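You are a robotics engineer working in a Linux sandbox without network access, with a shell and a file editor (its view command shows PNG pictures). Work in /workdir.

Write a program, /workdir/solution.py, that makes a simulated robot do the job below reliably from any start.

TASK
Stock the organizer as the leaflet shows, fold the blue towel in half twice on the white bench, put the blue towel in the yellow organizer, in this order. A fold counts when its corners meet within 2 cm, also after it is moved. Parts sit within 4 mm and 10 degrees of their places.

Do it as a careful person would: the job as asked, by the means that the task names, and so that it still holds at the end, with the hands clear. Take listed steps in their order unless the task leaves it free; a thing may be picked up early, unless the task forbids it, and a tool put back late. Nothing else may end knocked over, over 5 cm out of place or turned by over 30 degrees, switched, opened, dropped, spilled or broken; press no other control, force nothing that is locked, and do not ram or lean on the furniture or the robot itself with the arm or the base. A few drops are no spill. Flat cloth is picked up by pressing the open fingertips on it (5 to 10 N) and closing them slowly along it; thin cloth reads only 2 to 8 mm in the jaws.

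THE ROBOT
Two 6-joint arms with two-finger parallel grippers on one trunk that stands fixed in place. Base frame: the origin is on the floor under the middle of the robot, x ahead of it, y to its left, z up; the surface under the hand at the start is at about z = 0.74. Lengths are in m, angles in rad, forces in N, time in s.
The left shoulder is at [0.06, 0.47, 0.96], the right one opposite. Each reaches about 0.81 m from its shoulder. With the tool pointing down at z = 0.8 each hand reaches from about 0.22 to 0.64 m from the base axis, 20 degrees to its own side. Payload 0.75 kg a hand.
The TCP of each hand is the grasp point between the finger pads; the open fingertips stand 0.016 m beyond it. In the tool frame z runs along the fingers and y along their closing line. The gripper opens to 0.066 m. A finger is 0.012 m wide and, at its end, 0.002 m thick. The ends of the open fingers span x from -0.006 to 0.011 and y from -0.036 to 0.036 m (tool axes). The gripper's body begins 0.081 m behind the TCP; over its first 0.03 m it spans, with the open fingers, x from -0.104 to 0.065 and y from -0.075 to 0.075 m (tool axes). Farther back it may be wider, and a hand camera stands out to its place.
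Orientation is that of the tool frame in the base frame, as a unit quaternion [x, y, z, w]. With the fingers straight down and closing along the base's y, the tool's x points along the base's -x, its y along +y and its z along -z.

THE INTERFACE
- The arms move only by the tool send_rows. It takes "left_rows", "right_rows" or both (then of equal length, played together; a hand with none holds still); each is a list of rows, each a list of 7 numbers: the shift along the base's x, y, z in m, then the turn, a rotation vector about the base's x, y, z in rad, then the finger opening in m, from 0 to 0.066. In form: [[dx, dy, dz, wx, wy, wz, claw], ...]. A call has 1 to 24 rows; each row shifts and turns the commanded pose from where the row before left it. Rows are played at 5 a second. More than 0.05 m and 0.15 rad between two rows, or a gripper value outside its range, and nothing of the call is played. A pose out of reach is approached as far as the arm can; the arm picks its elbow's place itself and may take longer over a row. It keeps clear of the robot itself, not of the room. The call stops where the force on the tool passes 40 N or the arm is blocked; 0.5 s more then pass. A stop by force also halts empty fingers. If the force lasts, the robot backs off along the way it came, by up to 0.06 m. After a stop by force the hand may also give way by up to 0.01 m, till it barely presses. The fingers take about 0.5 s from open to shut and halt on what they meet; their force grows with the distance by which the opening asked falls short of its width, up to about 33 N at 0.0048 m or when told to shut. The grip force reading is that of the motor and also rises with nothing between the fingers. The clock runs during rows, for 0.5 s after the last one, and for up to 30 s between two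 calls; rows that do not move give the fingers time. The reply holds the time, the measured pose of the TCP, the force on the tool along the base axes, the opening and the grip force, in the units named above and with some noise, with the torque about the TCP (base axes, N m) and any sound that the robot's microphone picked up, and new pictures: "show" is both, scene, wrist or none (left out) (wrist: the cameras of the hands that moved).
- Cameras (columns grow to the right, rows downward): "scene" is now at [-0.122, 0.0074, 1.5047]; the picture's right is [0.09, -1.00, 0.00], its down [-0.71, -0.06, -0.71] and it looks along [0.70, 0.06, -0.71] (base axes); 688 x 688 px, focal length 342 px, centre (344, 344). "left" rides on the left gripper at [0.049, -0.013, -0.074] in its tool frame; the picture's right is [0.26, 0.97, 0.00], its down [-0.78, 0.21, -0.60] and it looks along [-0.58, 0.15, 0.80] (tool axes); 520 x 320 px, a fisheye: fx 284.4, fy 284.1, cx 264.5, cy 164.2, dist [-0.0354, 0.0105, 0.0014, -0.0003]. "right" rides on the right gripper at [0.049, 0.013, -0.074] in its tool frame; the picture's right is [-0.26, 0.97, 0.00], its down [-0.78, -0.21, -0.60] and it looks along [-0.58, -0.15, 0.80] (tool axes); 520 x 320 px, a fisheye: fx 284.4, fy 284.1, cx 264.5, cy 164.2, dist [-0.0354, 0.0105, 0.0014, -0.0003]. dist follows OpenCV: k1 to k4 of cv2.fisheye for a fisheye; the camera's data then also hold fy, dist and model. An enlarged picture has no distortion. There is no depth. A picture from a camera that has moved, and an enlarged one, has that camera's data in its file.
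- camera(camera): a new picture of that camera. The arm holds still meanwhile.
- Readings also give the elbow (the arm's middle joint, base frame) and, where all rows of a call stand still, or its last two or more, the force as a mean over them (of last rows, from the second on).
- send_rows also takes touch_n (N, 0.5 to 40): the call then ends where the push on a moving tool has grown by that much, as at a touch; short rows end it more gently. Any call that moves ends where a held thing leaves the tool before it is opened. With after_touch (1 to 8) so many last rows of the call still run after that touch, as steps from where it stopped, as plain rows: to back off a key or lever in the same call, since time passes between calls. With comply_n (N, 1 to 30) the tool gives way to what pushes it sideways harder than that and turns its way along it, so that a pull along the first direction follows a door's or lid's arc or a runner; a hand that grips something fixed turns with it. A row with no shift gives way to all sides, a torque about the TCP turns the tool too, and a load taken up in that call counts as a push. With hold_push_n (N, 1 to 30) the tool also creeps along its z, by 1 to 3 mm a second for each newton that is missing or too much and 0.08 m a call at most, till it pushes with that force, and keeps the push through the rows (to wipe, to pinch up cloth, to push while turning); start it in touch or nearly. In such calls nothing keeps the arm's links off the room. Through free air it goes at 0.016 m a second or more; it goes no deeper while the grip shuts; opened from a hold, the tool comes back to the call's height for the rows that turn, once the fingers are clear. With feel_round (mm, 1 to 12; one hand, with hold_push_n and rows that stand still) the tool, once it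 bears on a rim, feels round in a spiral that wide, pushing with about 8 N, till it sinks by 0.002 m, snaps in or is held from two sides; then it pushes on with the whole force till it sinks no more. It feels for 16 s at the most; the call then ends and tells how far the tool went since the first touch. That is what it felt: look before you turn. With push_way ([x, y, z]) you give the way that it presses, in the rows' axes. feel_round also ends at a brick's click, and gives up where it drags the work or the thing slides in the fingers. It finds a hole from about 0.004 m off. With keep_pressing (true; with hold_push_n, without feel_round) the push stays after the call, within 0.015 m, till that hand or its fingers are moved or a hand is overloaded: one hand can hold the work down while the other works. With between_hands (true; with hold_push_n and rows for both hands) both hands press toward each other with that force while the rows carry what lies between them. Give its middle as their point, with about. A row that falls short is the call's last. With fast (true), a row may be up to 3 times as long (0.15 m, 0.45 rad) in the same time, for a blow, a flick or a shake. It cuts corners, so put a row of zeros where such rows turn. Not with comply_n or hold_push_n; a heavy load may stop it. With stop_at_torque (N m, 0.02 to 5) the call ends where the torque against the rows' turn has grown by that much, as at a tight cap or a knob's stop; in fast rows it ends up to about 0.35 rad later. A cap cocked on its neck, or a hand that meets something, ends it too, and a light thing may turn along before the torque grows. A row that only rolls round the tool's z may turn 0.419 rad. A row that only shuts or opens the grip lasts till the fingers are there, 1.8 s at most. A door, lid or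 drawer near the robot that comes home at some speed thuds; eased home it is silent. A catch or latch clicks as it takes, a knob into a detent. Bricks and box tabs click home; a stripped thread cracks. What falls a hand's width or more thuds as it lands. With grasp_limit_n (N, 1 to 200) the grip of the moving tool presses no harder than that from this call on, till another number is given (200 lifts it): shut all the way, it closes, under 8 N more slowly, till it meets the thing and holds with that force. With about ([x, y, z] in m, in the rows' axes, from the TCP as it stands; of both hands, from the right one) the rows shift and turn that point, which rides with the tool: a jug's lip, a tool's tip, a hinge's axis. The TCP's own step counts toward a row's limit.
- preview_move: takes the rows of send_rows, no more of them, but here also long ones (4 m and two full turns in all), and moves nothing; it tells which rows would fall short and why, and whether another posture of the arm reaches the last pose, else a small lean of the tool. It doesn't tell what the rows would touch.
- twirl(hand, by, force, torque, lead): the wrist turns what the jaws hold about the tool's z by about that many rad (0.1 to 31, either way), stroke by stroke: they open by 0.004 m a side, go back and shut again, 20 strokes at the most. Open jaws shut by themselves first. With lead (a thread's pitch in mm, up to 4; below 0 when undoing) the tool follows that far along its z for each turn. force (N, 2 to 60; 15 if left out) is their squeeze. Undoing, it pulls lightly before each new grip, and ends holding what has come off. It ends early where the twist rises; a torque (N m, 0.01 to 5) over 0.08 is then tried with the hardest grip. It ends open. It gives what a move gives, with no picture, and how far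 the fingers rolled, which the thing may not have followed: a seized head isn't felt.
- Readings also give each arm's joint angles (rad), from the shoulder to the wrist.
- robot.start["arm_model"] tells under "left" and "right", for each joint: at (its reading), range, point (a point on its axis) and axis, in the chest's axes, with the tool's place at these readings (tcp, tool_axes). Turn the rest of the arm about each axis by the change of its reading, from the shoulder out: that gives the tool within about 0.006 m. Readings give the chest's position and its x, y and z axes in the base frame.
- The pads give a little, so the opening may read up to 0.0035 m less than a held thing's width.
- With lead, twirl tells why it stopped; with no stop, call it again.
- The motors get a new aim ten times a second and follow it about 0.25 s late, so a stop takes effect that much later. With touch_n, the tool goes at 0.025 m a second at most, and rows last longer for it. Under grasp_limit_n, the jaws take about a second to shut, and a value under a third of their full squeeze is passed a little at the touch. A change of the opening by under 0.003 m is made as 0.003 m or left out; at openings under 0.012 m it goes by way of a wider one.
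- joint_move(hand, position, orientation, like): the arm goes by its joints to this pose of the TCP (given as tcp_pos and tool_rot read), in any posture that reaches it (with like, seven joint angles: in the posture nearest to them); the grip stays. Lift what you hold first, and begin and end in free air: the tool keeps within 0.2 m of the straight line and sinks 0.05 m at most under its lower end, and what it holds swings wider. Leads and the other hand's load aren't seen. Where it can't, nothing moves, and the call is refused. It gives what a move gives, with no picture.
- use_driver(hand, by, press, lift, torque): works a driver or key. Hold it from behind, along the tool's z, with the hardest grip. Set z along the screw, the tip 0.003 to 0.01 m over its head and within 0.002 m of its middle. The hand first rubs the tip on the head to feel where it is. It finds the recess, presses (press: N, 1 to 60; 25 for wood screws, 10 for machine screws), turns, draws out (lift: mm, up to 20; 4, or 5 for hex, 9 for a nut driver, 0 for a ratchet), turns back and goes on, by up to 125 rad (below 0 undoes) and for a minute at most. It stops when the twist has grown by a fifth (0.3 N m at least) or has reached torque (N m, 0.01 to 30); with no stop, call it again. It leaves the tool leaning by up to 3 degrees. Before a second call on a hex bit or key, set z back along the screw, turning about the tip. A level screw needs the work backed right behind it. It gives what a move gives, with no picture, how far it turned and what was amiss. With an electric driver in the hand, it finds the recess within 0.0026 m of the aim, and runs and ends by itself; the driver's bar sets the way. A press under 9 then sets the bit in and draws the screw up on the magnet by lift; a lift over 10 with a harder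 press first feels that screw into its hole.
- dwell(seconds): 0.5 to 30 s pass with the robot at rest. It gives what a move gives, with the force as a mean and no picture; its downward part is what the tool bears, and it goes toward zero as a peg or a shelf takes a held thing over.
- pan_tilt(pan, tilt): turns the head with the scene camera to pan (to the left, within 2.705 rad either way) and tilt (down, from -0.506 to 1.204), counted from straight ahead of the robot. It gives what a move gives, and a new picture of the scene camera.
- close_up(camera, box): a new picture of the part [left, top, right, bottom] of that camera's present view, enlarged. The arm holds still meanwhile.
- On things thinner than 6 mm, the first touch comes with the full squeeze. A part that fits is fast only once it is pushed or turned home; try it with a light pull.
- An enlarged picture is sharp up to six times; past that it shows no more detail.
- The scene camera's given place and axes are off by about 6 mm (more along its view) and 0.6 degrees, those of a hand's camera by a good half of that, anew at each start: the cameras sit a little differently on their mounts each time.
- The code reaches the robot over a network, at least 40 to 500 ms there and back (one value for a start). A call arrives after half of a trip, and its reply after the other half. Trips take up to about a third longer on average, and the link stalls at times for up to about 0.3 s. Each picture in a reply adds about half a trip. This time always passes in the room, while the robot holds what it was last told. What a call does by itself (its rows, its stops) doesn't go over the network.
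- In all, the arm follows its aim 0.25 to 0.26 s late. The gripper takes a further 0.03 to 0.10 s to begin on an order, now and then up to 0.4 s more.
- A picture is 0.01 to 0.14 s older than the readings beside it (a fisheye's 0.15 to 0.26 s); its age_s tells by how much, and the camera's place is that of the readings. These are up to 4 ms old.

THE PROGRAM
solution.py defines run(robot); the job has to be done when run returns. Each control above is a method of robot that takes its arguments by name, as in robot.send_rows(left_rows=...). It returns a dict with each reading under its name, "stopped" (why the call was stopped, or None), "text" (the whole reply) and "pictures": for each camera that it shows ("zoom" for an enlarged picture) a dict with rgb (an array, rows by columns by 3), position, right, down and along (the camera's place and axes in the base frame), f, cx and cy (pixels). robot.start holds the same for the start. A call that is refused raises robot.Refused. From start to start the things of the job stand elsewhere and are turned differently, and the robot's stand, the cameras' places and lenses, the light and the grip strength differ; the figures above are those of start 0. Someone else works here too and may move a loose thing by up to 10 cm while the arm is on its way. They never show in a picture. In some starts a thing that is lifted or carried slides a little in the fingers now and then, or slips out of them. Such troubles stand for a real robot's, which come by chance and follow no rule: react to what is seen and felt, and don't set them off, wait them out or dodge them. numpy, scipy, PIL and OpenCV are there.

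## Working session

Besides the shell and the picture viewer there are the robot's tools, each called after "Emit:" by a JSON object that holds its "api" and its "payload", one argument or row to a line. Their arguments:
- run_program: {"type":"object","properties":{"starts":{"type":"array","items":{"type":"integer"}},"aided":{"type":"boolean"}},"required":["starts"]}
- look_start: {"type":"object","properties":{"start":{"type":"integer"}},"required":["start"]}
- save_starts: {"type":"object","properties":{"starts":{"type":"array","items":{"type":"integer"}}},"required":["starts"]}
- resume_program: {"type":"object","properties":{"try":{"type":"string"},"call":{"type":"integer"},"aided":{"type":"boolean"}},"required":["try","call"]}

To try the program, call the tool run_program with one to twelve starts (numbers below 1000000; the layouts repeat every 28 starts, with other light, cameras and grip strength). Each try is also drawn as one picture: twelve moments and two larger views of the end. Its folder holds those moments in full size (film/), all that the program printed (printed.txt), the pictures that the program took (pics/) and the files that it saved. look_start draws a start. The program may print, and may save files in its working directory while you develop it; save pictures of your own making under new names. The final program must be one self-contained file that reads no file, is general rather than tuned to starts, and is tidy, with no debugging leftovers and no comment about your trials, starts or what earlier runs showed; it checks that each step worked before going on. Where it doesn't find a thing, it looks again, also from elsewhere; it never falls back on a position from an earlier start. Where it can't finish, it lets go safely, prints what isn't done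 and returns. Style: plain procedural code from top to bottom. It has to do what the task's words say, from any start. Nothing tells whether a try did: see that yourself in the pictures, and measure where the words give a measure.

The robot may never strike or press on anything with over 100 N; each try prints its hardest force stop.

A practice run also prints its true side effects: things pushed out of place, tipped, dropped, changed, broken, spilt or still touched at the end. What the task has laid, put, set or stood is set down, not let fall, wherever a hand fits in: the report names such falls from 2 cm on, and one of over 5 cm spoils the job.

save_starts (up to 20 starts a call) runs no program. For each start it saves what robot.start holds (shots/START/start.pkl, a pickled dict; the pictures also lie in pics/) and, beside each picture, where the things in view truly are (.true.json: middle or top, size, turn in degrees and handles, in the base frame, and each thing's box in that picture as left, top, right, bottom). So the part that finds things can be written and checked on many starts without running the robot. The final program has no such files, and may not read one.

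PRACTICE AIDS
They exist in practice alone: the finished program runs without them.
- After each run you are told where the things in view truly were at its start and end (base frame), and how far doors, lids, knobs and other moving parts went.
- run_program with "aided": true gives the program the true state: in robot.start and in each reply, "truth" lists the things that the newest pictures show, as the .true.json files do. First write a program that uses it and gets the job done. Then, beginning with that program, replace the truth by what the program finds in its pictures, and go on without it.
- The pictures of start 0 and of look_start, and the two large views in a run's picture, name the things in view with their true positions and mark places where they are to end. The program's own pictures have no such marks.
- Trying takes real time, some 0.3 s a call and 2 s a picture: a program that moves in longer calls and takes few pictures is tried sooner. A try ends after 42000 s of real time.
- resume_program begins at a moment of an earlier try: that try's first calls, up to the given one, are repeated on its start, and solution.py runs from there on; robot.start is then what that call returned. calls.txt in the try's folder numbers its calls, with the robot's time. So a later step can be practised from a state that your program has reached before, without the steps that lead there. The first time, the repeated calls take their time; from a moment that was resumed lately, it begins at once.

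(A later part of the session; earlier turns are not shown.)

```bash
cd /workdir; cat dev/p1_core.py
```

```text
import cv2
import numpy as np
from scipy.optimize import least_squares
from scipy.spatial import cKDTree
from scipy.spatial.transform import Rotation

# ---------------------------------------------------------------- the robot and the bench

BENCH = 0.74
SHOULDER = {'left': np.array([0.06, 0.47, 0.96]), 'right': np.array([0.06, -0.47, 0.96])}
SIDE = {'left': 1, 'right': -1}
UPPER_ARM, BEND, FOREARM, HAND = np.hypot(0.0595, 0.3), np.arctan2(0.0595, 0.3), 0.3, 0.1998
REACH = 0.59                 # the farthest that the wrist is sent from the shoulder
TIP = 0.016                  # the fingertips beyond the TCP
OPEN = 0.066
DOWN = np.diag([-1.0, 1.0, -1.0])
UP = np.array([0.0, 0.0, 1.0])

# What is known of each arm (readings, friction state, calibration) and of the scene camera.
ARM = {hand: {'slack': np.zeros(6), 'grip': OPEN, 'error': np.zeros(14)} for hand in SHOULDER}
SCENE = {'error': np.zeros(6)}


class GiveUp(Exception):
    """A step can't be finished."""


# ---------------------------------------------------------------- geometry

def rot(vector):
    return Rotation.from_rotvec(vector).as_matrix()


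def rot_y(angle):
    return rot(np.multiply.outer(angle, [0, 1, 0]).reshape(-1, 3)).reshape(np.shape(angle) + (3, 3))


def rot_z(angle):
    return rot(np.multiply.outer(angle, [0, 0, 1]).reshape(-1, 3)).reshape(np.shape(angle) + (3, 3))


def norm(vectors):
    return np.linalg.norm(vectors, axis=-1)


def unit(vectors):
    return vectors / np.maximum(norm(vectors), 1e-12)[..., None]


def wrap(angle):
    return (angle + np.pi) % (2 * np.pi) - np.pi


def bearing(vector):
    return np.arctan2(vector[1], vector[0])


def heading(angle):
    return np.array([np.cos(angle), np.sin(angle)])


def at(point, z):
    return np.array([point[0], point[1], z])


def tool(yaw, tilt=0.0):
    """Fingers down, closing across the heading yaw, their tips tilted toward that heading."""
    return rot_z(yaw) @ rot_y(-tilt) @ DOWN


def turn_between(a, b):
    return Rotation.from_matrix(b @ a.T).as_rotvec()


def yaw_of(hand, pose):
    """The hand's yaw, counted so that it lies within the wrist's range round the arm's own bearing."""
    outward = bearing(pose[0] - HAND * pose[1][:, 2] - SHOULDER[hand])
    return outward + wrap(bearing(pose[1][:, 1]) - np.pi / 2 - outward)


def line(hand, start, end, step=0.035, turn=0.13):
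    """Poses between two poses, without the first, with the wrist going straight."""
    wrist, swing = start[0] - HAND * start[1][:, 2], yaw_of(hand, end) - yaw_of(hand, start)
    shift, lean = end[0] - HAND * end[1][:, 2] - wrist, turn_between(start[1], rot_z(-swing) @ end[1])
    count = max(1, int(np.ceil(max(norm(end[0] - start[0]) / step, np.hypot(swing, norm(lean)) / turn))))
    shares = np.arange(1, count + 1) / count
    turned = rot_z(swing * shares) @ rot(np.outer(shares, lean)) @ start[1]
    return list(zip(wrist + np.outer(shares, shift) + HAND * turned[..., 2], turned))


# ---------------------------------------------------------------- the arm's model

def forward(hand, q):
    upper = rot_z(q[0]) @ rot_y(q[1])
    fore = upper @ rot_y(q[2])
    axes = fore @ rot_z(q[3]) @ rot_y(q[4]) @ rot_z(q[5])
    return SHOULDER[hand] + upper @ [0.0595, 0, 0.3] + FOREARM * fore[:, 2] + HAND * axes[:, 2], axes


def inverse(hand, position, axes):
    """The joint angles for a pose, or for many."""
    wrist = position - HAND * axes[..., 2] - SHOULDER[hand]
    fold = np.arccos(np.clip((norm(wrist) ** 2 - UPPER_ARM ** 2 - FOREARM ** 2) / (2 * UPPER_ARM * FOREARM), -1, 1))
    waist = np.arctan2(wrist[..., 1], wrist[..., 0])
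    pitch = (np.arctan2(norm(wrist[..., :2]), wrist[..., 2]) + fold
             - np.arctan2(FOREARM * np.sin(fold), UPPER_ARM + FOREARM * np.cos(fold)))
    rest = np.swapaxes(rot_z(waist) @ rot_y(pitch), -1, -2) @ axes
    return np.stack([waist, pitch - fold - BEND, fold + BEND, np.arctan2(rest[..., 1, 2], rest[..., 0, 2]),
                     np.arccos(np.clip(rest[..., 2, 2], -1, 1)), np.arctan2(rest[..., 2, 1], -rest[..., 2, 0])], -1)


def reaches(hand, position, axes, reach=REACH):
    span = norm(position - HAND * axes[..., 2] - SHOULDER[hand])
    q = np.abs(inverse(hand, position, axes))
    return (0.16 < span) & (span < reach) & (q[..., 3] < 1.6) & (0.25 < q[..., 4]) & (q[..., 4] < 2.08) & (q[..., 5] < 2.9)


def joint_error(q, error):
    """How far the joints truly are from their readings: an offset each, and a sag under the arm's weight."""
    upper, fore, hand = np.sin([q[1] + BEND, q[1] + q[2], q[1] + q[2] + q[4]])
    sag = error[12:14] * [(upper + 0.7 * fore + 0.15 * hand) / 1.5 - 0.8, fore + 0.2 * hand - 1]
    return error[:6] + [0, sag[0], sag[1], 0, 0, 0]


def true_pose(hand, read, error):
    q = inverse(hand, *read)
    return forward(hand, q + joint_error(q, error))


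def read_joints(hand, pose):
    """The joint readings at which the tool truly has this pose."""
    q, error = inverse(hand, *pose), ARM[hand]['error']
    return q - joint_error(q - joint_error(q, error), error)


def lead(q, slack):
    """How far the command has to run ahead of the joints, slack being the way (-1 to 1) they last went."""
    out = UPPER_ARM * np.sin(q[1] + BEND) + FOREARM * np.sin(q[1] + q[2]) + HAND * np.sin(q[1] + q[2] + q[4])
    band = np.array([0.002, np.interp(out, [0.3, 0.4, 0.55], [0.013, 0.016, 0.02]), 0.007, 0.002, 0.002, 0.001])
    return slack * band + [0, np.interp(out, [0.35, 0.55], [0, -0.016]), 0, 0, 0, 0]


def tcp(hand):
    return true_pose(hand, ARM[hand]['read'], ARM[hand]['error'])


# ---------------------------------------------------------------- cameras

def given_camera(picture):
    camera = dict(picture, pos=np.array(picture['position']))
    camera['axes'] = np.column_stack([picture['right'], picture['down'], picture['along']])
    return camera


def scene_camera(picture, error):
    camera = given_camera(picture)
    camera.update(pos=camera['pos'] + error[:3], axes=rot(error[3:]) @ camera['axes'])
    return camera


def hand_camera(picture, hand, read, error):
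    camera = given_camera(picture)
    position, axes = true_pose(hand, read, error)
    camera.update(pos=position + axes @ ((camera['pos'] - read[0]) @ read[1] + error[6:9]),
                  axes=axes @ rot(error[9:12]) @ read[1].T @ camera['axes'])
    return camera


def lens(camera, angle):
    return 1 + sum(k * angle ** (2 * i + 2) for i, k in enumerate(camera['dist']))


def project(camera, points):
    local = (points - camera['pos']) @ camera['axes']
    if 'dist' in camera:
        radius = np.maximum(norm(local[..., :2]), 1e-9)
        angle = np.arctan2(radius, local[..., 2])
        scale = angle * lens(camera, angle) / radius
    else:
        scale = 1 / np.maximum(local[..., 2], 1e-6)
    return local[..., :2] * scale[..., None] * [camera['f'], camera.get('fy', camera['f'])] + [camera['cx'], camera['cy']]


def rays(camera, pixels):
    flat = (np.asarray(pixels) - [camera['cx'], camera['cy']]) / [camera['f'], camera.get('fy', camera['f'])]
    depth = np.ones(flat.shape[:-1])
    if 'dist' in camera:
        angle = bent = np.maximum(norm(flat), 1e-9)
        for _ in range(6):
            angle = bent / lens(camera, angle)
        depth = bent / np.tan(angle)
    return unit(np.concatenate([flat, depth[..., None]], -1)) @ camera['axes'].T


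def on_level(origin, directions, z=BENCH):
    return origin + directions * ((z - origin[2]) / np.minimum(directions[..., 2], -0.05))[..., None]


def sample(camera, points, image=None, outside=0):
    """The picture's values where these points (a grid) appear in it."""
    pixels = project(camera, points).astype(np.float32)
    return cv2.remap(camera['rgb'] if image is None else image, pixels[..., 0], pixels[..., 1], cv2.INTER_LINEAR,
                     borderValue=outside)


def level_grid(middle, half, pitch, z=BENCH):
    steps = np.arange(-half, half, pitch)
    return np.stack(np.broadcast_arrays(middle[0] + steps[:, None], middle[1] + steps[None], z), -1)


def box_around(camera, points):
    pixels = project(camera, np.asarray(points))
    size = camera['rgb'].shape[1::-1]
    low, high = np.clip(pixels.min(0), 0, np.subtract(size, 12)), np.clip(pixels.max(0), 12, size)
    return [int(low[0]), int(low[1]), int(max(high[0], low[0] + 12)), int(max(high[1], low[1] + 12))]


def scene_zoom(robot, middle, half):
    """An enlarged picture of the scene camera round a point."""
    camera = scene_camera(SCENE['picture'], SCENE['error'])
    corners = [middle + half * (a * camera['axes'][:, 0] + b * camera['axes'][:, 1]) for a in (-1, 1) for b in (-1, 1)]
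    picture = note(robot.close_up(camera='scene', box=box_around(camera, corners)))['pictures']['zoom']
    return scene_camera(picture, SCENE['error'])


def hand_view(robot, hand):
    picture = note(robot.camera(camera=hand))['pictures'][hand]
    return hand_camera(picture, hand, ARM[hand]['read'], ARM[hand]['error'])


def mounted(camera, pose):
    """A hand's camera in the tool's axes."""
    return dict(camera, pos=(camera['pos'] - pose[0]) @ pose[1], axes=pose[1].T @ camera['axes'])


def covered(camera, clouds, margin=0):
    """The pixels that the hulls of these clouds of points cover."""
    mask = np.zeros(camera['rgb'].shape[:2], np.uint8)
    for cloud in clouds:
        cv2.fillConvexPoly(mask, cv2.convexHull(np.clip(project(camera, cloud), -2000, 3000).round().astype(np.int32)), 1)
    return cv2.dilate(mask, np.ones((2 * margin + 1,) * 2))


# ---------------------------------------------------------------- moving

def note(reply):
    for hand, arm in ARM.items():
        if hand + '_tcp_pos' in reply:
            arm['read'] = np.array(reply[hand + '_tcp_pos']), Rotation.from_quat(reply[hand + '_tool_rot']).as_matrix()
            arm['width'] = reply[hand + '_grip_width']
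            arm['force'] = np.array(reply[hand + '_wrist_force'])
    return reply


def send(robot, commands, grips, **options):
    """Plays each hand's list of command poses, the first of which is where its command stands."""
    rows = {hand: [] for hand in commands}
    for k in range(1, len(next(iter(commands.values())))):
        steps = {hand: np.r_[poses[k][0] - poses[k - 1][0], turn_between(poses[k - 1][1], poses[k][1])]
                 for hand, poses in commands.items()}
        parts = int(max(max(norm(s[:3]) / 0.049, norm(s[3:]) / 0.147) for s in steps.values())) + 1
        for hand, step in steps.items():
            rows[hand] += [[*map(float, step / parts), float(grips[hand][k - 1])]] * parts
    count = len(next(iter(rows.values())))
    for first in range(0, count, 24):
        asked = {hand + '_rows': rows[hand][first:first + 24] for hand in rows}
        asked.update({name: value for name, value in options.items() if name != 'show' or first + 24 >= count})
        reply = note(robot.send_rows(**asked))
        for hand in rows:
            ARM[hand]['grip'] = asked[hand + '_rows'][-1][6]
        if reply['stopped']:
            break
    return reply


def follow(robot, paths, grip=None, **options):
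    """Moves each hand through its true poses, with the command leading the joints by their friction."""
    count = max(map(len, paths.values()))
    commands, grips = {}, {}
    for hand, path in paths.items():
        arm = ARM[hand]
        q = inverse(hand, *arm['read'])
        commands[hand] = [forward(hand, q + lead(q, arm['slack']))]
        for pose in path + path[-1:] * (count - len(path)):
            before, q = q, read_joints(hand, pose)
            arm['slack'] = np.clip(arm['slack'] + (q - before) / 0.0015, -1, 1)
            commands[hand].append(forward(hand, q + lead(q, arm['slack'])))
        grips[hand] = np.broadcast_to(arm['grip'] if grip is None else grip, count)
    return send(robot, commands, grips, **options)


def move(robot, hand, position, axes, step=0.035, **options):
    return follow(robot, {hand: line(hand, tcp(hand), (np.array(position, float), axes), step)}, **options)


def move_through(robot, hand, poses, step=0.035, **options):
    path = [tcp(hand)]
    for pose in poses:
        path += line(hand, path[-1], pose, step)
    return follow(robot, {hand: path[1:]}, **options)


def settle(robot, hand, position, axes, within=0.0015, tries=3):
    """Corrects what is left of a move."""
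    for _ in range(tries):
        if norm(tcp(hand)[0] - position) < within:
            break
        move(robot, hand, position, axes)


def hold_still(robot, hand, grips, **options):
    """Rows that move only the fingers."""
    still = [ARM[hand]['read']] * (len(grips) + 1)
    return send(robot, {hand: still}, {hand: grips}, **options)


def parked(hand):
    """A pose in which the arm hides nothing of the bench from the scene camera."""
    return np.array([0.22, 0.72 * SIDE[hand], 1.02]), tool(0.7 * SIDE[hand])


# ---------------------------------------------------------------- calibration on the bench's scratches

def scratches(camera, middle, half):
    """The scratches near a point: for each its ray in the camera's axes, then numbers for its shade and direction."""
    grid = level_grid(middle, half, 0.001)
    colour = cv2.GaussianBlur(sample(camera, grid).astype(np.float32), (0, 0), 0.8) + 1
    grey = colour.mean(2)
    bare = (np.ptp(colour, axis=2) < 0.33 * colour.max(2)) & (colour[..., 2] < 1.12 * colour[..., 0]) & (grey > 20)
    if bare.sum() < 1000:
        return np.zeros((0, 6))
    bare &= grey > 0.42 * np.percentile(grey[bare], 85)
    bare &= camera['pos'][2] - BENCH > 0.5 * norm(grid - camera['pos'])
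    bare = cv2.erode(bare.astype(np.uint8), np.ones((7, 7)))
    contrast = np.log((grey + 0.5) / (cv2.medianBlur(np.clip(grey, 0, 255).astype(np.uint8), 17) + 1.0))
    found = []
    for shade, least in ((-1, 0.055), (1, 0.045)):
        count, labels, stats, _ = cv2.connectedComponentsWithStats((shade * contrast > least).astype(np.uint8))
        for label in np.flatnonzero((stats[:, 4] >= 10) & (stats[:, 4] < 250)):
            left, top, width, height = stats[label, :4]
            cells = tuple(np.add(np.nonzero(labels[top:top + height, left:left + width] == label), [[top], [left]]))
            weights = shade * contrast[cells]
            if not bare[cells].all() or weights.max() < 1.5 * least:
                continue
            spread, ways = np.linalg.eigh(np.cov(grid[cells][:, :2].T, aweights=weights))
            if spread[0] < 0.0016 ** 2:
                ray = unit((weights @ grid[cells] / weights.sum() - camera['pos']) @ camera['axes'])
                length = min(np.sqrt(12 * spread[1]), 0.015)
                found.append([*ray, 0.05 * shade, *(0.8 * length * heading(2 * bearing(ways[:, 1])))])
    return np.array(found).reshape(-1, 6)


def laid_out(camera, marks):
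    """The scratches' places on the bench, followed by their shades and directions."""
    return np.column_stack([on_level(camera['pos'], marks[:, :3] @ camera['axes'].T)[:, :2], marks[:, 3:]])


def finger_mask(pictures):
    """What stays dark in all of a hand's pictures."""
    grey = np.percentile([picture['rgb'].max(2) for picture in pictures], 70, axis=0).astype(np.float32)
    dark, light = np.percentile(grey, [12, 70])
    return cv2.GaussianBlur(grey, (0, 0), 0.6) < (dark + light) / 2


FINGER_CORNERS = np.array([[0.0072, -0.0334, TIP], [0.0072, 0.0334, TIP]])


def fingertip_pixels(camera, read, mask):
    """Where the outermost corners of the open fingers are in a hand's picture."""
    pixels, tips = np.column_stack([columns, rows]), []
    for corner in FINGER_CORNERS:
        tip, back = project(camera, read[0] + np.array([corner, corner - [0.003, 0, 0.02]]) @ read[1].T)
        near = pixels[norm(pixels - tip) < 28]
        if len(near) < 20:
            return None
        height = near @ unit(tip - back)
        tips.append(near[height > height.max() - 0.7].mean(0))
    return np.array(tips)


def rough_error(hand, views, tree):
    """The joint offsets for the turn of the hand that lays most of its scratches on the scene camera's."""
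    steps = np.radians(np.arange(-7.5, 7.6, 1.5))
    turns = Rotation.from_rotvec(np.stack(np.meshgrid(steps, steps, steps), -1).reshape(-1, 3)).as_matrix()
    score = np.zeros(len(turns))
    for picture, read, marks in views:
        camera, waist = given_camera(picture), rot_z(inverse(hand, *read)[0])
        turned = waist @ turns @ waist.T
        origins = (read[0] + turned @ (camera['pos'] - read[0]))[:, None]
        ways = np.einsum('tij,nj->tni', turned @ camera['axes'], marks[:, :3])
        places = (origins + ways * (BENCH - origins[..., 2:]) / ways[..., 2:])[..., :2]
        looks = np.broadcast_to(marks[:, 3:], (len(turns), len(marks), 3))
        score += np.exp(-0.5 * (tree.query(np.concatenate([places, looks], -1))[0] / 0.008) ** 2).sum(1)
    read = views[0][1]
    waist = rot_z(inverse(hand, *read)[0])
    best = waist @ turns[np.argmax(score)] @ waist.T
    return np.r_[inverse(hand, read[0], best @ read[1]) - inverse(hand, *read), np.zeros(8)]


def fit_errors(scene_marks, views, tips):
    """Fits the errors of the scene camera and of both arms. Returns them, and each hand's count of matches."""
    def errors(x):
        return {'scene': x[:6], 'left': x[6:20], 'right': x[20:]}

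    def mapped(x):
        return laid_out(scene_camera(SCENE['picture'], x[:6]), scene_marks)

    def seen(x):
        return np.vstack([laid_out(hand_camera(picture, hand, read, errors(x)[hand]), marks)
                          for hand in ARM for picture, read, marks in views[hand]])

    def misfit(x):
        parts = [((seen(x) - mapped(x)[nearest])[matched, :2] / 0.0012).ravel(), x / usual]
        for hand in ARM:
            if tips[hand] is not None:
                picture, read, _ = views[hand][0]
                position, axes = true_pose(hand, read, errors(x)[hand])
                corners = project(hand_camera(picture, hand, read, errors(x)[hand]), position + FINGER_CORNERS @ axes.T)
                parts.append((corners - tips[hand]).ravel() / 0.8)
        return np.concatenate(parts)

    usual = np.r_[[0.006] * 3, [0.008] * 3, np.tile([0.05] * 6 + [0.003] * 3 + [0.005] * 3 + [0.01] * 2, 2)]
    tree = cKDTree(mapped(np.zeros(6)))
    x = np.concatenate([np.zeros(6)] + [rough_error(hand, views[hand], tree) for hand in ARM])
    for gate in (0.02, 0.014, 0.01, 0.007, 0.006, 0.005):
        gaps, nearest = cKDTree(mapped(x)).query(seen(x))
        matched = gaps < gate
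        x = least_squares(misfit, x, loss='soft_l1', x_scale=usual, max_nfev=6).x
    close = norm((seen(x) - mapped(x)[nearest])[:, :2]) < 0.0015
    split = sum(len(marks) for _, _, marks in views['left'])
    return errors(x), {'left': close[:split].sum(), 'right': close[split:].sum()}


# Poses (x, y, z, yaw, tilt) from which the left and the right hand look at the bench.
SURVEY = [((0.36, 0.47, 0.93, 0.0, 0.0), (0.36, -0.36, 0.95, 0.0, 0.0)),
          ((0.52, 0.55, 0.92, 0.2, 0.0), (0.44, -0.16, 0.95, 0.8, 0.0)),
          ((0.66, 0.60, 0.92, 0.3, 0.5), (0.42, 0.03, 0.94, 0.9, 0.4)),
          ((0.76, 0.52, 0.90, 0.0, 0.7), (0.38, 0.12, 0.92, 1.5, 0.55)),
          ((0.58, 0.58, 0.93, 1.0, 0.0), (0.36, -0.02, 0.96, -0.4, 0.0)),
          ((0.41, 0.60, 0.92, 1.2, 0.0), (0.32, -0.18, 0.94, 2.2, 0.0)),
          ((0.52, 0.38, 0.96, -0.2, -0.35), (0.50, -0.22, 0.95, 1.6, 0.0)),
          ((0.59, 0.42, 0.92, -0.8, 0.0), (0.62, -0.26, 0.95, 0.4, 0.35)),
          ((0.67, 0.36, 0.94, -0.15, 0.45), (0.66, -0.42, 0.95, 0.0, 0.5)),
          ((0.52, 0.25, 0.93, 0.8, 0.0), (0.57, -0.38, 0.95, -0.8, 0.0)),
          ((0.42, 0.12, 0.94, -0.8, 0.0), (0.50, -0.38, 0.97, 0.2, -0.35)),
          ((0.42, -0.03, 0.94, -0.9, 0.4), (0.45, -0.45, 0.95, -1.4, 0.0)),
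          ((0.36, 0.30, 0.93, -1.6, 0.0), (0.38, -0.30, 0.95, 1.2, 0.0))]


def calibrate(robot):
    """Finds how far the arms and the cameras are from where they are read."""
    follow(robot, {hand: line(hand, tcp(hand), parked(hand), 0.045) for hand in ARM})
    SCENE['picture'] = note(robot.pan_tilt(pan=0.08, tilt=0.85))['pictures']['scene']
    SCENE['bench'] = [scene_zoom(robot, np.array([0.55, y, BENCH]), 0.31) for y in (0.5, 0.05, -0.38)]
    scene_marks = np.vstack([scratches(camera, (0.58, y), 0.38) for camera, y in zip(SCENE['bench'], (0.5, 0.05, -0.38))])
    views = {hand: [] for hand in ARM}
    for shift in ([0, 0, 0], [-0.03, 0.04, 0.02], [-0.05, 0, 0]):
        for poses in SURVEY:
            goals = {hand: (np.add(pose[:3], shift), tool(*pose[3:])) for hand, pose in zip(ARM, poses)}
            follow(robot, {hand: line(hand, tcp(hand), goals[hand], 0.045) for hand in ARM})
            pictures = send(robot, {hand: [ARM[hand]['read']] * 2 for hand in ARM}, {hand: [OPEN] for hand in ARM},
                            show='wrist')['pictures']
            for hand in ARM:
                camera = given_camera(pictures[hand])
                marks = scratches(camera, camera['pos'] + 0.15 * camera['axes'][:, 2], 0.36)
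                views[hand].append((pictures[hand], ARM[hand]['read'], marks))
        tips = {}
        for hand in ARM:
            ARM[hand]['fingers'] = finger_mask([view[0] for view in views[hand]])
            tips[hand] = fingertip_pixels(given_camera(views[hand][0][0]), views[hand][0][1], ARM[hand]['fingers'])
        errors, matches = fit_errors(scene_marks, views, tips)
        if min(matches.values()) >= 30:
            break
    else:
        raise GiveUp('the hands could not be located over the bench')
    SCENE['error'] = errors['scene']
    SCENE['bench'] = [scene_camera(camera, SCENE['error']) for camera in SCENE['bench']]
    for hand in ARM:
        ARM[hand]['error'] = errors[hand]
        ARM[hand]['camera'] = mounted(hand_view(robot, hand), tcp(hand))
    return {hand: [hand_camera(picture, hand, read, errors[hand]) for picture, read, _ in views[hand]] for hand in ARM}
```

```bash
cd /workdir; cat dev/p4_slide.py; sed -n 1,300p dev/p5_towel.py
```

```text
# ---------------------------------------------------------------- making room on the bench

ASIDE = {'left': (np.array([0.3, 0.6, 0.93]), tool(0.3)), 'right': (np.array([0.27, -0.47, 0.97]), tool(0.3))}
EASY_REACH = 0.56            # a more stretched arm reads its own friction as a high force
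SPIN = 0.028                 # pushed this far (m) beside its centre of mass, the organizer turns by 1 rad per m


def cross(a, b):
    return a[..., 0] * b[..., 1] - a[..., 1] * b[..., 0]


def low_tip(axes):
    """The lowest point of the fingertips, in the tool's axes."""
    return np.stack(np.broadcast_arrays(0.002 + 0.006 * np.clip(-axes[..., 2, 0] / 0.1, -1, 1), 0, TIP), -1)


def strain(hand, positions, axes):
    return np.maximum(norm(positions - HAND * axes[..., 2] - SHOULDER[hand]) - EASY_REACH, 0)


def stand_aside(robot):
    """Takes the empty hands out of the scene camera's view of the bench's middle."""
    for _ in range(2):
        paths = {}
        for hand in ARM:
            position, axes = tcp(hand)
            if norm(position - ASIDE[hand][0]) > 0.04 and 'tip' not in ARM[hand]:
                clear = position + max(0.92 - position[2], 0) * (UP - 0.5 * axes[:, 2] * [1, 1, 0]), axes
                paths[hand] = line(hand, (position, axes), clear, 0.048) + line(hand, clear, ASIDE[hand], 0.048)
        if paths:
            follow(robot, paths)


def leaflet_gap(points):
    behind, aside = np.moveaxis((points[..., :2] - LEAFLET['pose'][:2]) @ rot_z(LEAFLET['pose'][2])[:2, :2], -1, 0)
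    return np.maximum(-behind, np.abs(aside) - 0.21)


def organizer_corners(poses=None):
    return on_organizer(HALF_ORGANIZER * [[1, 1], [-1, -1], [1, -1], [-1, 1]], BENCH, poses)[..., :2]


def organizer_weight():
    """The organizer's centre of mass, in its own axes."""
    seated = in_state('seated')
    masses = np.array([0.5] + [140 * nipple['radius'] * nipple['length'] for nipple in seated])
    return masses @ ([(-0.035, 0)] + [nipple['place'] for nipple in seated]) / masses.sum()


def possible_pushes():
    """Pushes with the open fingertips on each side of the organizer. Yields their poses and the organizer's along them."""
    weight, gone = organizer_weight(), np.arange(0, 0.42, 0.003)
    for side in np.arange(4) * np.pi / 2:
        normal, across = heading(side), heading(side + np.pi / 2)
        half = HALF_ORGANIZER @ np.abs(across) - 0.042
        for place in np.r_[np.linspace(-half, half, 9), weight @ across + np.array([-0.012, 0, 0.012])]:
            yaws = ORGANIZER['pose'][2] + gone * (weight @ across - place) / SPIN
            centres = on_organizer(weight, 0)[:2] + 0.003 * (np.cumsum(heading(yaws + side), 1).T - heading(yaws[0] + side))
            poses = np.column_stack([centres - rot_z(yaws)[:, :2, :2] @ weight, yaws])
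            touches = on_organizer(place * across - HALF_ORGANIZER * normal, BENCH + 0.006, poses)
            steps = np.unique(np.searchsorted(np.cumsum(norm(np.diff(touches, axis=0))), np.arange(0, 0.4, 0.014))[:-1])
            for lean in (0.5, 0.8):
                axes = tool(yaws[steps] + side, lean)
                yield touches[steps] - np.einsum('nij,nj->ni', axes, low_tip(axes)), axes, poses[steps]


def best_push(cost):
    """The hand and the path of the push that lowers a cost of the organizer's pose the most, or None."""
    corners, heights = organizer_corners(), widened(height_map(), 0.004)
    room = min(leaflet_gap(corners).min() - 0.005, 0.015), min(bench_margin(corners).min() - 0.003, -0.03)
    best = (cost(ORGANIZER['pose'][None])[0] - 0.012, None)
    for positions, axes, poses in possible_pushes():
        corners, start = organizer_corners(poses), positions[0] - 0.022 * unit(axes[0, :, 2] * [1, 1, 0])
        doubt = 0.025 * np.abs(poses[:, 2] - poses[0, 2])
        free = (leaflet_gap(corners).min(1) > room[0] + doubt) & (bench_margin(corners).min(1) > room[1] + doubt)
        crowded = max(sunk(heights, gripper_points(OPEN), start, axes[0]), 0)
        for hand in ARM:
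            fine = np.cumprod(free & reaches(hand, positions, axes) & reaches(hand, start, axes[0])) > 0
            costs = cost(poses) + doubt + 0.3 * (strain(hand, positions, axes) + crowded) + 10 * ~fine
            if costs.min() < best[0] and leaflet_gap(start - 0.15 * axes[0, :, 2]) > 0.06:
                best = (costs.min(), (hand, [(start, axes[0])] + list(zip(positions, axes))[:np.argmin(costs) + 1], poses[np.argmin(costs)]))
    return best[1]


def find_organizer_again(robot, near):
    stand_aside(robot)
    for half in (0.3, 0.45):
        pose = find_organizer(scene_look(robot, near, half))
        if pose is not None:
            return place_organizer(pose)
    raise GiveUp('the organizer is not to be seen')


def slide_organizer(robot, cost, enough, tries):
    """Pushes the organizer till the cost of its pose is low enough. Returns the poses that it was pushed from."""
    left_behind = []
    for _ in range(tries):
        push = best_push(cost) if cost(ORGANIZER['pose'][None])[0] > enough else None
        if push is None:
            break
        hand, path, expected = push
        if travel(robot, hand, path[0], height_map(), grip=OPEN):
            left_behind.append(ORGANIZER['pose'])
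            follow(robot, {hand: path[1:]})
            log('  pushed', hand, mm(tcp(hand)[0] - path[0][0]), mm(tcp(hand)[0] - path[-1][0]), ARM[hand]['force'])
            position, axes = tcp(hand)
            move(robot, hand, position - 0.025 * axes[:, 2], axes)
        before = ORGANIZER['pose']  #dev
        find_organizer_again(robot, (ORGANIZER['pose'][:2] + expected[:2]) / 2)
        log('  slid', mm(ORGANIZER['pose'] - before), 'of', mm(expected - before), 'now', ORGANIZER['pose'], 'left', mm(organizer_corners()[:, 1].max()))
    return left_behind


def make_room(robot):
    """Slides the organizer to the right, so that both hands reach the free part of the bench. Returns the way back."""
    def cost(poses):
        in_the_way = np.maximum(organizer_corners(poses)[..., 1].max(1) + 0.09, 0)
        return in_the_way * (1 + np.abs(wrap(4 * poses[:, 2])) / 3)

    return slide_organizer(robot, cost, 0.05, 5)[::-1]


def slide_back(robot, way_back):
    """Slides the organizer back through these poses. Tells whether it ends near the last."""
    for goal in way_back:
        def cost(poses):
            return norm(poses[:, :2] - goal[:2]) + 0.12 * np.abs(wrap(poses[:, 2] - goal[2]))

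        slide_organizer(robot, cost, 0.03, 4 if goal is way_back[-1] else 1)
    return not way_back or cost(ORGANIZER['pose'][None])[0] < 0.05


# ---------------------------------------------------------------- seeing the towel

CLOTH = BENCH + 0.002
SIDES = np.array([0.297, 0.333])
TOWEL = {'middle': np.array([0.5, 0.3])}


def is_blue(rgb):
    colour = cv2.GaussianBlur(rgb.astype(np.float32), (0, 0), 0.7)
    return (colour[..., 2] > 1.25 * colour[..., 0] + 4) & (colour[..., 2] > 1.05 * colour[..., 1])


def area_of(outline):
    return cross(outline, np.roll(outline, -1, 0)).sum() / 2


def centre_of(outline):
    ahead = np.roll(outline, -1, 0)
    return cross(outline, ahead) @ (outline + ahead) / (6 * area_of(outline))


def towel_outline(camera):
    """The outline of the towel on the bench, counterclockwise in steps of 2 mm."""
    grid = level_grid((0.55, 0.2), 0.68, 0.001, CLOTH)[260:-300]
    blue = is_blue(sample(camera, grid)) & (grid[..., :2] @ TOP['inward'][1] > TOP['edges'][1])
    blue = cv2.morphologyEx(blue.astype(np.uint8), cv2.MORPH_CLOSE, np.ones((3, 3)))
    contours = cv2.findContours(blue, cv2.RETR_EXTERNAL, cv2.CHAIN_APPROX_NONE)[0]
    contour = max(contours, key=cv2.contourArea, default=None)
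    if contour is None or cv2.contourArea(contour) < 4000:
        return None
    points = grid[contour[:, 0, 1], contour[:, 0, 0], :2]
    points = (np.roll(points, 1, 0) + points + np.roll(points, -1, 0)) / 3
    if area_of(points) < 0:
        points = points[::-1]
    along = np.r_[0, np.cumsum(norm(np.diff(points, axis=0)))]
    return np.column_stack([np.interp(np.arange(0, along[-1], 0.002), along, points[:, k]) for k in (0, 1)])


def outline_corners(outline):
    """The points of the outline that can be taken between the fingers, with how much each is like a true corner."""
    ahead, behind = np.roll(outline, -14, 0) - outline, np.roll(outline, 14, 0) - outline
    angles = np.arctan2(cross(ahead, behind), (ahead * behind).sum(1)) % (2 * np.pi)
    found = []
    for index in np.argsort(angles):
        if angles[index] > 2.45:
            break
        if any(norm(outline[index] - other['point']) < 0.04 for other in found):
            continue
        straight = []
        for way in (1, -1):
            side = outline[(index + way * np.arange(2, 160)) % len(outline)]
            lengths = [n for n in range(8, 158, 6) if np.abs(cross(side[:n] - side[0], unit(side[n] - side[0]))).max() < 0.004]
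            straight.append(0.002 * max(lengths, default=4))
        square = np.exp(-((angles[index] - np.pi / 2) / 0.6) ** 2)
        found.append({'point': outline[index], 'inward': unit(unit(ahead[index]) + unit(behind[index])),
                      'angle': angles[index], 'straight': straight,
                      'quality': square * (0.4 + 0.3 * sum(min(length / 0.15, 1) for length in straight))})
    return found


def near_corners(outline):
    """The right and the left corner on the side of the robot, with their middle lines squared to the edge between them."""
    corners = outline_corners(outline)
    pair = {hand: dict(min(corners, key=lambda corner: corner['point'] @ [1, -SIDE[hand]])) for hand in ARM}
    edge = bearing(pair['left']['point'] - pair['right']['point'])
    for hand, corner in pair.items():
        corner['inward'] = heading(edge - np.pi / 2 - SIDE[hand] * np.pi / 4)
    return pair


def edge_length(pair):
    return norm(pair['left']['point'] - pair['right']['point'])


def look_at_towel(robot):
    """The towel's outline in the scene camera's view."""
    stand_aside(robot)
    middle = at(TOWEL['middle'], CLOTH)
    for half in (0.25, 0.36, 0.6, 0.3):
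        camera = scene_zoom(robot, middle, half)
        outline = towel_outline(camera)
        if outline is not None:
            middle = at(centre_of(outline), CLOTH)
            pixels = project(camera, np.column_stack([outline, np.full(len(outline), CLOTH)]))
            if pixels.min() > 4 and (pixels.max(0) < np.subtract(camera['rgb'].shape[1::-1], 5)).all():
                TOWEL['middle'] = middle[:2]
                TOWEL['camera'] = camera  #dev
                learn_offset(outline)  #dev
                return outline
    raise GiveUp('the towel is not to be seen')


def corner_in(camera, corner):
    """Where a camera shows this corner, or None."""
    grid = level_grid(corner['point'], 0.032, 0.0005, CLOTH)
    blue = cv2.morphologyEx(is_blue(sample(camera, grid)).astype(np.uint8), cv2.MORPH_OPEN, np.ones((3, 3)))
    shifts = grid[blue > 0, :2] - corner['point']
    if len(shifts) < 200:
        return None
    depth = shifts @ corner['inward'] + 0.3 * np.abs(cross(shifts, corner['inward']))
    shift = shifts[depth < depth.min() + 0.001].mean(0)
    return corner['point'] + shift if norm(shift) < 0.025 else None


def edge_points(camera, middle):
    """The points near a place where the towel borders on the bare bench."""
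    grid = level_grid(middle, 0.13, 0.001, CLOTH)
    rgb = sample(camera, grid)
    blue = is_blue(rgb)
    bare = ~blue & (rgb[..., 0] > 0.75 * np.median(np.r_[rgb[blue, 2], 100]))
    return grid[blue & (cv2.dilate(bare.astype(np.uint8), np.ones((3, 3))) > 0), :2]


def edge_distances(points, tip, inward):
    """How far a point lies inside the two straight edges of a corner, the clockwise one first."""
    slopes, distances = np.meshgrid(np.arange(-0.3, 0.31, 0.015), np.arange(-0.003, 0.03, 0.001))
    found = []
    for side in (-1, 1):
        way = heading(bearing(inward) + side * np.pi / 4)
        along, outside = (points - tip) @ way, side * cross(way, points - tip)
        near = (0.025 < along) & (along < 0.12) & (np.abs(outside) < 0.06)
        misses = outside[near] - distances[..., None] - slopes[..., None] * along[near]
        support = np.exp(-(misses / 0.0015) ** 2).sum(-1) * (1 - 2 * slopes ** 2)
        log('      edge', side, mm(distances.flat[support.argmax()]), '%.2f %.0f' % (slopes.flat[support.argmax()], support.max()))
        found += [distances.flat[support.argmax()]] * bool(support.max() > 22)
    return np.resize(found or [0.01], 2)


# ---------------------------------------------------------------- handling cloth

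def reaching(hand, point, yaw, toward=None, most=1.2, tip=None, ease=0):
    """The pose with the fingertips at a point that leans toward a heading as little as the reach asks for, or None."""
    toward = bearing(point - SHOULDER[hand]) if toward is None else toward
    leans = np.arange(0, most, 0.02)
    axes = rot_z(toward) @ rot_y(-leans) @ rot_z(yaw - toward) @ DOWN
    positions = point - np.einsum('nij,nj->ni', axes, low_tip(axes) if tip is None else tip + 0 * axes[:, 0])
    fine = reaches(hand, positions, axes) & reaches(hand, positions - 0.008 * UP, axes)
    best = np.argmin(leans + ease * strain(hand, positions, axes) + 10 * ~fine)
    return (positions[best], axes[best]) if fine.any() else None


def level_tips(hand, point, yaw):
    """As reaching, with both fingertips at the same height."""
    outward = heading(yaw) @ (point - SHOULDER[hand])[:2] > 0
    return reaching(hand, point, yaw, yaw if outward else yaw + np.pi, most=0.8 if outward else 0.5)


def tips(hand):
    return point_of(hand, ARM[hand]['tip'])


def holds_cloth(hand):
    return ARM[hand]['width'] > 0.0008


def grip_yaw(hand, corner, turn, across=False):
    """The yaw for taking a corner that is then turned by so much, closing along its middle line or across it. Or None."""
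    point, options = at(corner['point'] + (0.024 if across else 0.008) * corner['inward'], CLOTH), []
    outward = bearing(point - SHOULDER[hand])
    for skew in (0, 0.25, -0.25) + (0.5, -0.5) * across:
        for half in (0, np.pi):
            yaw = outward + wrap(bearing(corner['inward']) + np.pi / 2 * (not across) + skew + half - outward)
            pose, twist = level_tips(hand, point, yaw), max(abs(yaw - outward), abs(yaw + turn - outward))
            if pose is not None and twist < 2.6 and (across or pose[1][2, 2] < -0.88):
                options.append((np.arccos(min(-pose[1][2, 2], 1)) + abs(skew) + 0.1 * twist, yaw))
    return min(options, default=(0, None))[1]


def can_take(hand, corner, turn):
    return (room_at(corner['point']) > 0.01 and organizer_gap(corner['point']) > 0.035
            and any(grip_yaw(hand, corner, turn, across) is not None for across in (False, True)))


def hover(robot, hand, position, axes, opening):
    """Brings the open fingertips over a place. Returns the hand's camera."""
    for _ in range(2):
        over = [(at(position, 0.89) - 0.03 * axes[:, 2] * [1, 1, 0], axes)] * bool(norm((tcp(hand)[0] - position)[:2]) > 0.05)
        reply = move_through(robot, hand, over + [(position + 0.04 * UP, axes)], 0.048, grip=opening, show='wrist')
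        if not reply['stopped']:
            break
    return hand_camera(reply['pictures'][hand], hand, ARM[hand]['read'], ARM[hand]['error'])


def close_on_cloth(robot, hand, position, axes, opening, drift=(0, 0)):
    """Presses the open fingertips down and closes them slowly. Tells whether they hold cloth."""
    ARM[hand]['tip'] = low_tip(axes)
    move(robot, hand, position + 0.01 * UP, axes, 0.02, grip=opening)
    move(robot, hand, position - at(0.5 * (tcp(hand)[0] - position), 0.004), axes, 0.007)
    log('    down', mm(tcp(hand)[0] - position))
    shares = np.r_[0, 0, np.linspace(0, 1, int(opening / 0.013) + 2)]
    send(robot, {hand: [(share * at(drift, 0), DOWN) for share in shares]}, {hand: opening * (1 - shares[1:])}, hold_push_n=7)
    ARM[hand]['slack'][1] = 1
    move(robot, hand, at(tcp(hand)[0], position[2] + 0.01), axes, 0.008, grip=0)
    log('    closed', hand, ARM[hand]['width'], nearest_true(tips(hand)), 'moved', mm(tcp(hand)[0] - position))
    if not holds_cloth(hand):
        let_go(robot, [hand])
    return 'tip' in ARM[hand]


def nip(robot, hand, corner, turn, layers=1, drift=(0, 0)):
    """Takes a corner by its tip, with one finger on the cloth and the other pressed on the bench just outside it."""
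    corner, yaw = dict(corner), grip_yaw(hand, corner, turn)
    if yaw is None:
        return False
    side = np.sign(heading(yaw + np.pi / 2) @ corner['inward'])
    for attempt in range(3):
        bite = 0.023 + 0.002 * (layers + attempt)
        opening = bite + 0.01
        middle = bite * corner['inward'] - opening / 2 * side * heading(yaw + np.pi / 2)
        pose = level_tips(hand, at(corner['point'] + middle, CLOTH), yaw)
        seen = None if pose is None else corner_in(hover(robot, hand, *pose, opening), corner)
        if seen is None:
            log('   nip: not seen', hand, pose is None)
            break
        log('   nip', hand, layers, 'seen', mm(seen - corner['point']), 'lean %.2f' % np.arccos(min(-pose[1][2, 2], 1)), nearest_true(at(seen, CLOTH)))
        axes = rot(side * (0.02 + 0.03 * layers) * at(heading(yaw), 0)) @ pose[1]
        position = pose[0] + at(seen - corner['point'], 0) + (pose[1] - axes) @ low_tip(axes)
        ARM[hand].update(yaw=yaw, inner=side)
        if close_on_cloth(robot, hand, position, axes, opening, drift):
            return True
        corner['point'] = seen
    return False


def pinch(robot, hand, corner, turn):
    """Takes a corner with a finger on either side of it."""
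    yaw = grip_yaw(hand, corner, turn, across=True)
    if yaw is None:
        return False
    pose = level_tips(hand, at(corner['point'] + 0.024 * corner['inward'], CLOTH), yaw)
    log('   pinch', hand, 'lean %.2f' % np.arccos(min(-pose[1][2, 2], 1)), nearest_true(at(corner['point'], CLOTH)))
    ARM[hand].update(yaw=yaw, inner=0)
    return corner_in(hover(robot, hand, *pose, OPEN), corner) is not None and close_on_cloth(robot, hand, *pose, OPEN)


def take_corner(robot, hand, corner, turn):
    return nip(robot, hand, corner, turn) or pinch(robot, hand, corner, turn)


def held_inside(robot, hand, corner):
    """How far inside its two edges a corner is held that has just been taken."""
    cameras = hand_view(robot, hand), scene_zoom(robot, tips(hand) + at(0.04 * corner['inward'], 0), 0.12)
    dump(cameras[0], 'heldw', hand=hand, corner=corner); dump(cameras[1], 'helds', hand=hand, corner=corner)
    return edge_distances(np.vstack([edge_points(camera, tips(hand)) for camera in cameras]), tips(hand)[:2], corner['inward'])


def held_place(corner, inside):
    """Where the fingertips are when the corner that they hold so far inside its edges lies on this one."""
    return corner['point'] + inside @ heading(bearing(corner['inward']) + np.array([1, -1]) * np.pi / 4).T


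def let_go(robot, hands, opening=0.022):
    send(robot, {hand: [ARM[hand]['read']] * 2 for hand in hands}, {hand: [opening] for hand in hands})
    follow(robot, {hand: line(hand, tcp(hand), (tcp(hand)[0] + 0.04 * UP, tcp(hand)[1]), 0.02) for hand in hands})
    for hand in hands:
        ARM[hand].pop('tip', None)


def lead_cloth(robot, ways, step=0.03):
    """Leads the held cloth through each hand's points (x, y, z, yaw). Tells whether all of them still hold it."""
    ways = {hand: np.vstack([np.r_[tips(hand), ARM[hand]['yaw']], way]) for hand, way in ways.items()}
    lengths = np.max([norm(np.diff(way, axis=0) * [1, 1, 1, 0.2]) for way in ways.values()], axis=0)
    along = np.r_[0, np.cumsum(lengths + 1e-6)]
    shares, paths = np.linspace(0, along[-1], int(along[-1] / step) + 2)[1:], {}
    for hand, way in ways.items():
        paths[hand] = [tcp(hand)]
        for point in np.column_stack([np.interp(shares, along, column) for column in way.T]):
            pose = reaching(hand, point[:3], point[3], tip=ARM[hand]['tip'], ease=25)
            if pose is None: log('    OUT OF REACH', hand, point)  #dev
            paths[hand].append(pose or paths[hand][-1])
        ARM[hand]['yaw'] = way[-1, 3]
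    done = 0
    for _ in range(3):
        if not follow(robot, {hand: path[done + 1:] for hand, path in paths.items()})['stopped']:
            break
        done = min(np.argmin(sum(norm([pose[0] for pose in path] - tcp(hand)[0]) for hand, path in paths.items())), len(shares) - 1)
    return all(holds_cloth(hand) for hand in ways)


def lay_corners(robot, places, level):
    """Sets the held corners down and smooths them outward. Each place is (where the fingertips go, where the corner is to lie)."""
    for _ in range(2):
        if max(norm(tips(hand) - at(place, level)) for hand, (place, _) in places.items()) > 0.003:
            lead_cloth(robot, {hand: [[*place, level, ARM[hand]['yaw']]] for hand, (place, _) in places.items()}, 0.012)
    log('   placed', *[mm(tips(hand) - at(places[hand][0], level)) for hand in places], [ARM[hand]['width'] for hand in places], true_gaps())
    send(robot, {hand: [ARM[hand]['read']] * 2 for hand in places}, {hand: [0.009] for hand in places})
    ends = {hand: place + 0.7 * (corner - place) + 0.006 * unit(corner - place) for hand, (place, corner) in places.items()}
    lead_cloth(robot, {hand: [[*end, height, ARM[hand]['yaw']] for height in (level, level - 0.008)] for hand, end in ends.items()}, 0.007)
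    log('   pressed', *[mm(tips(hand) - at(ends[hand], level)) for hand in places], true_gaps())
    let_go(robot, list(places), 0.009)


# ---------------------------------------------------------------- pulling the towel open

def room_at(points):
    """How far points are inside the free part of the bench."""
    return np.min([bench_margin(points), organizer_gap(points), leaflet_gap(points)], axis=0)
```

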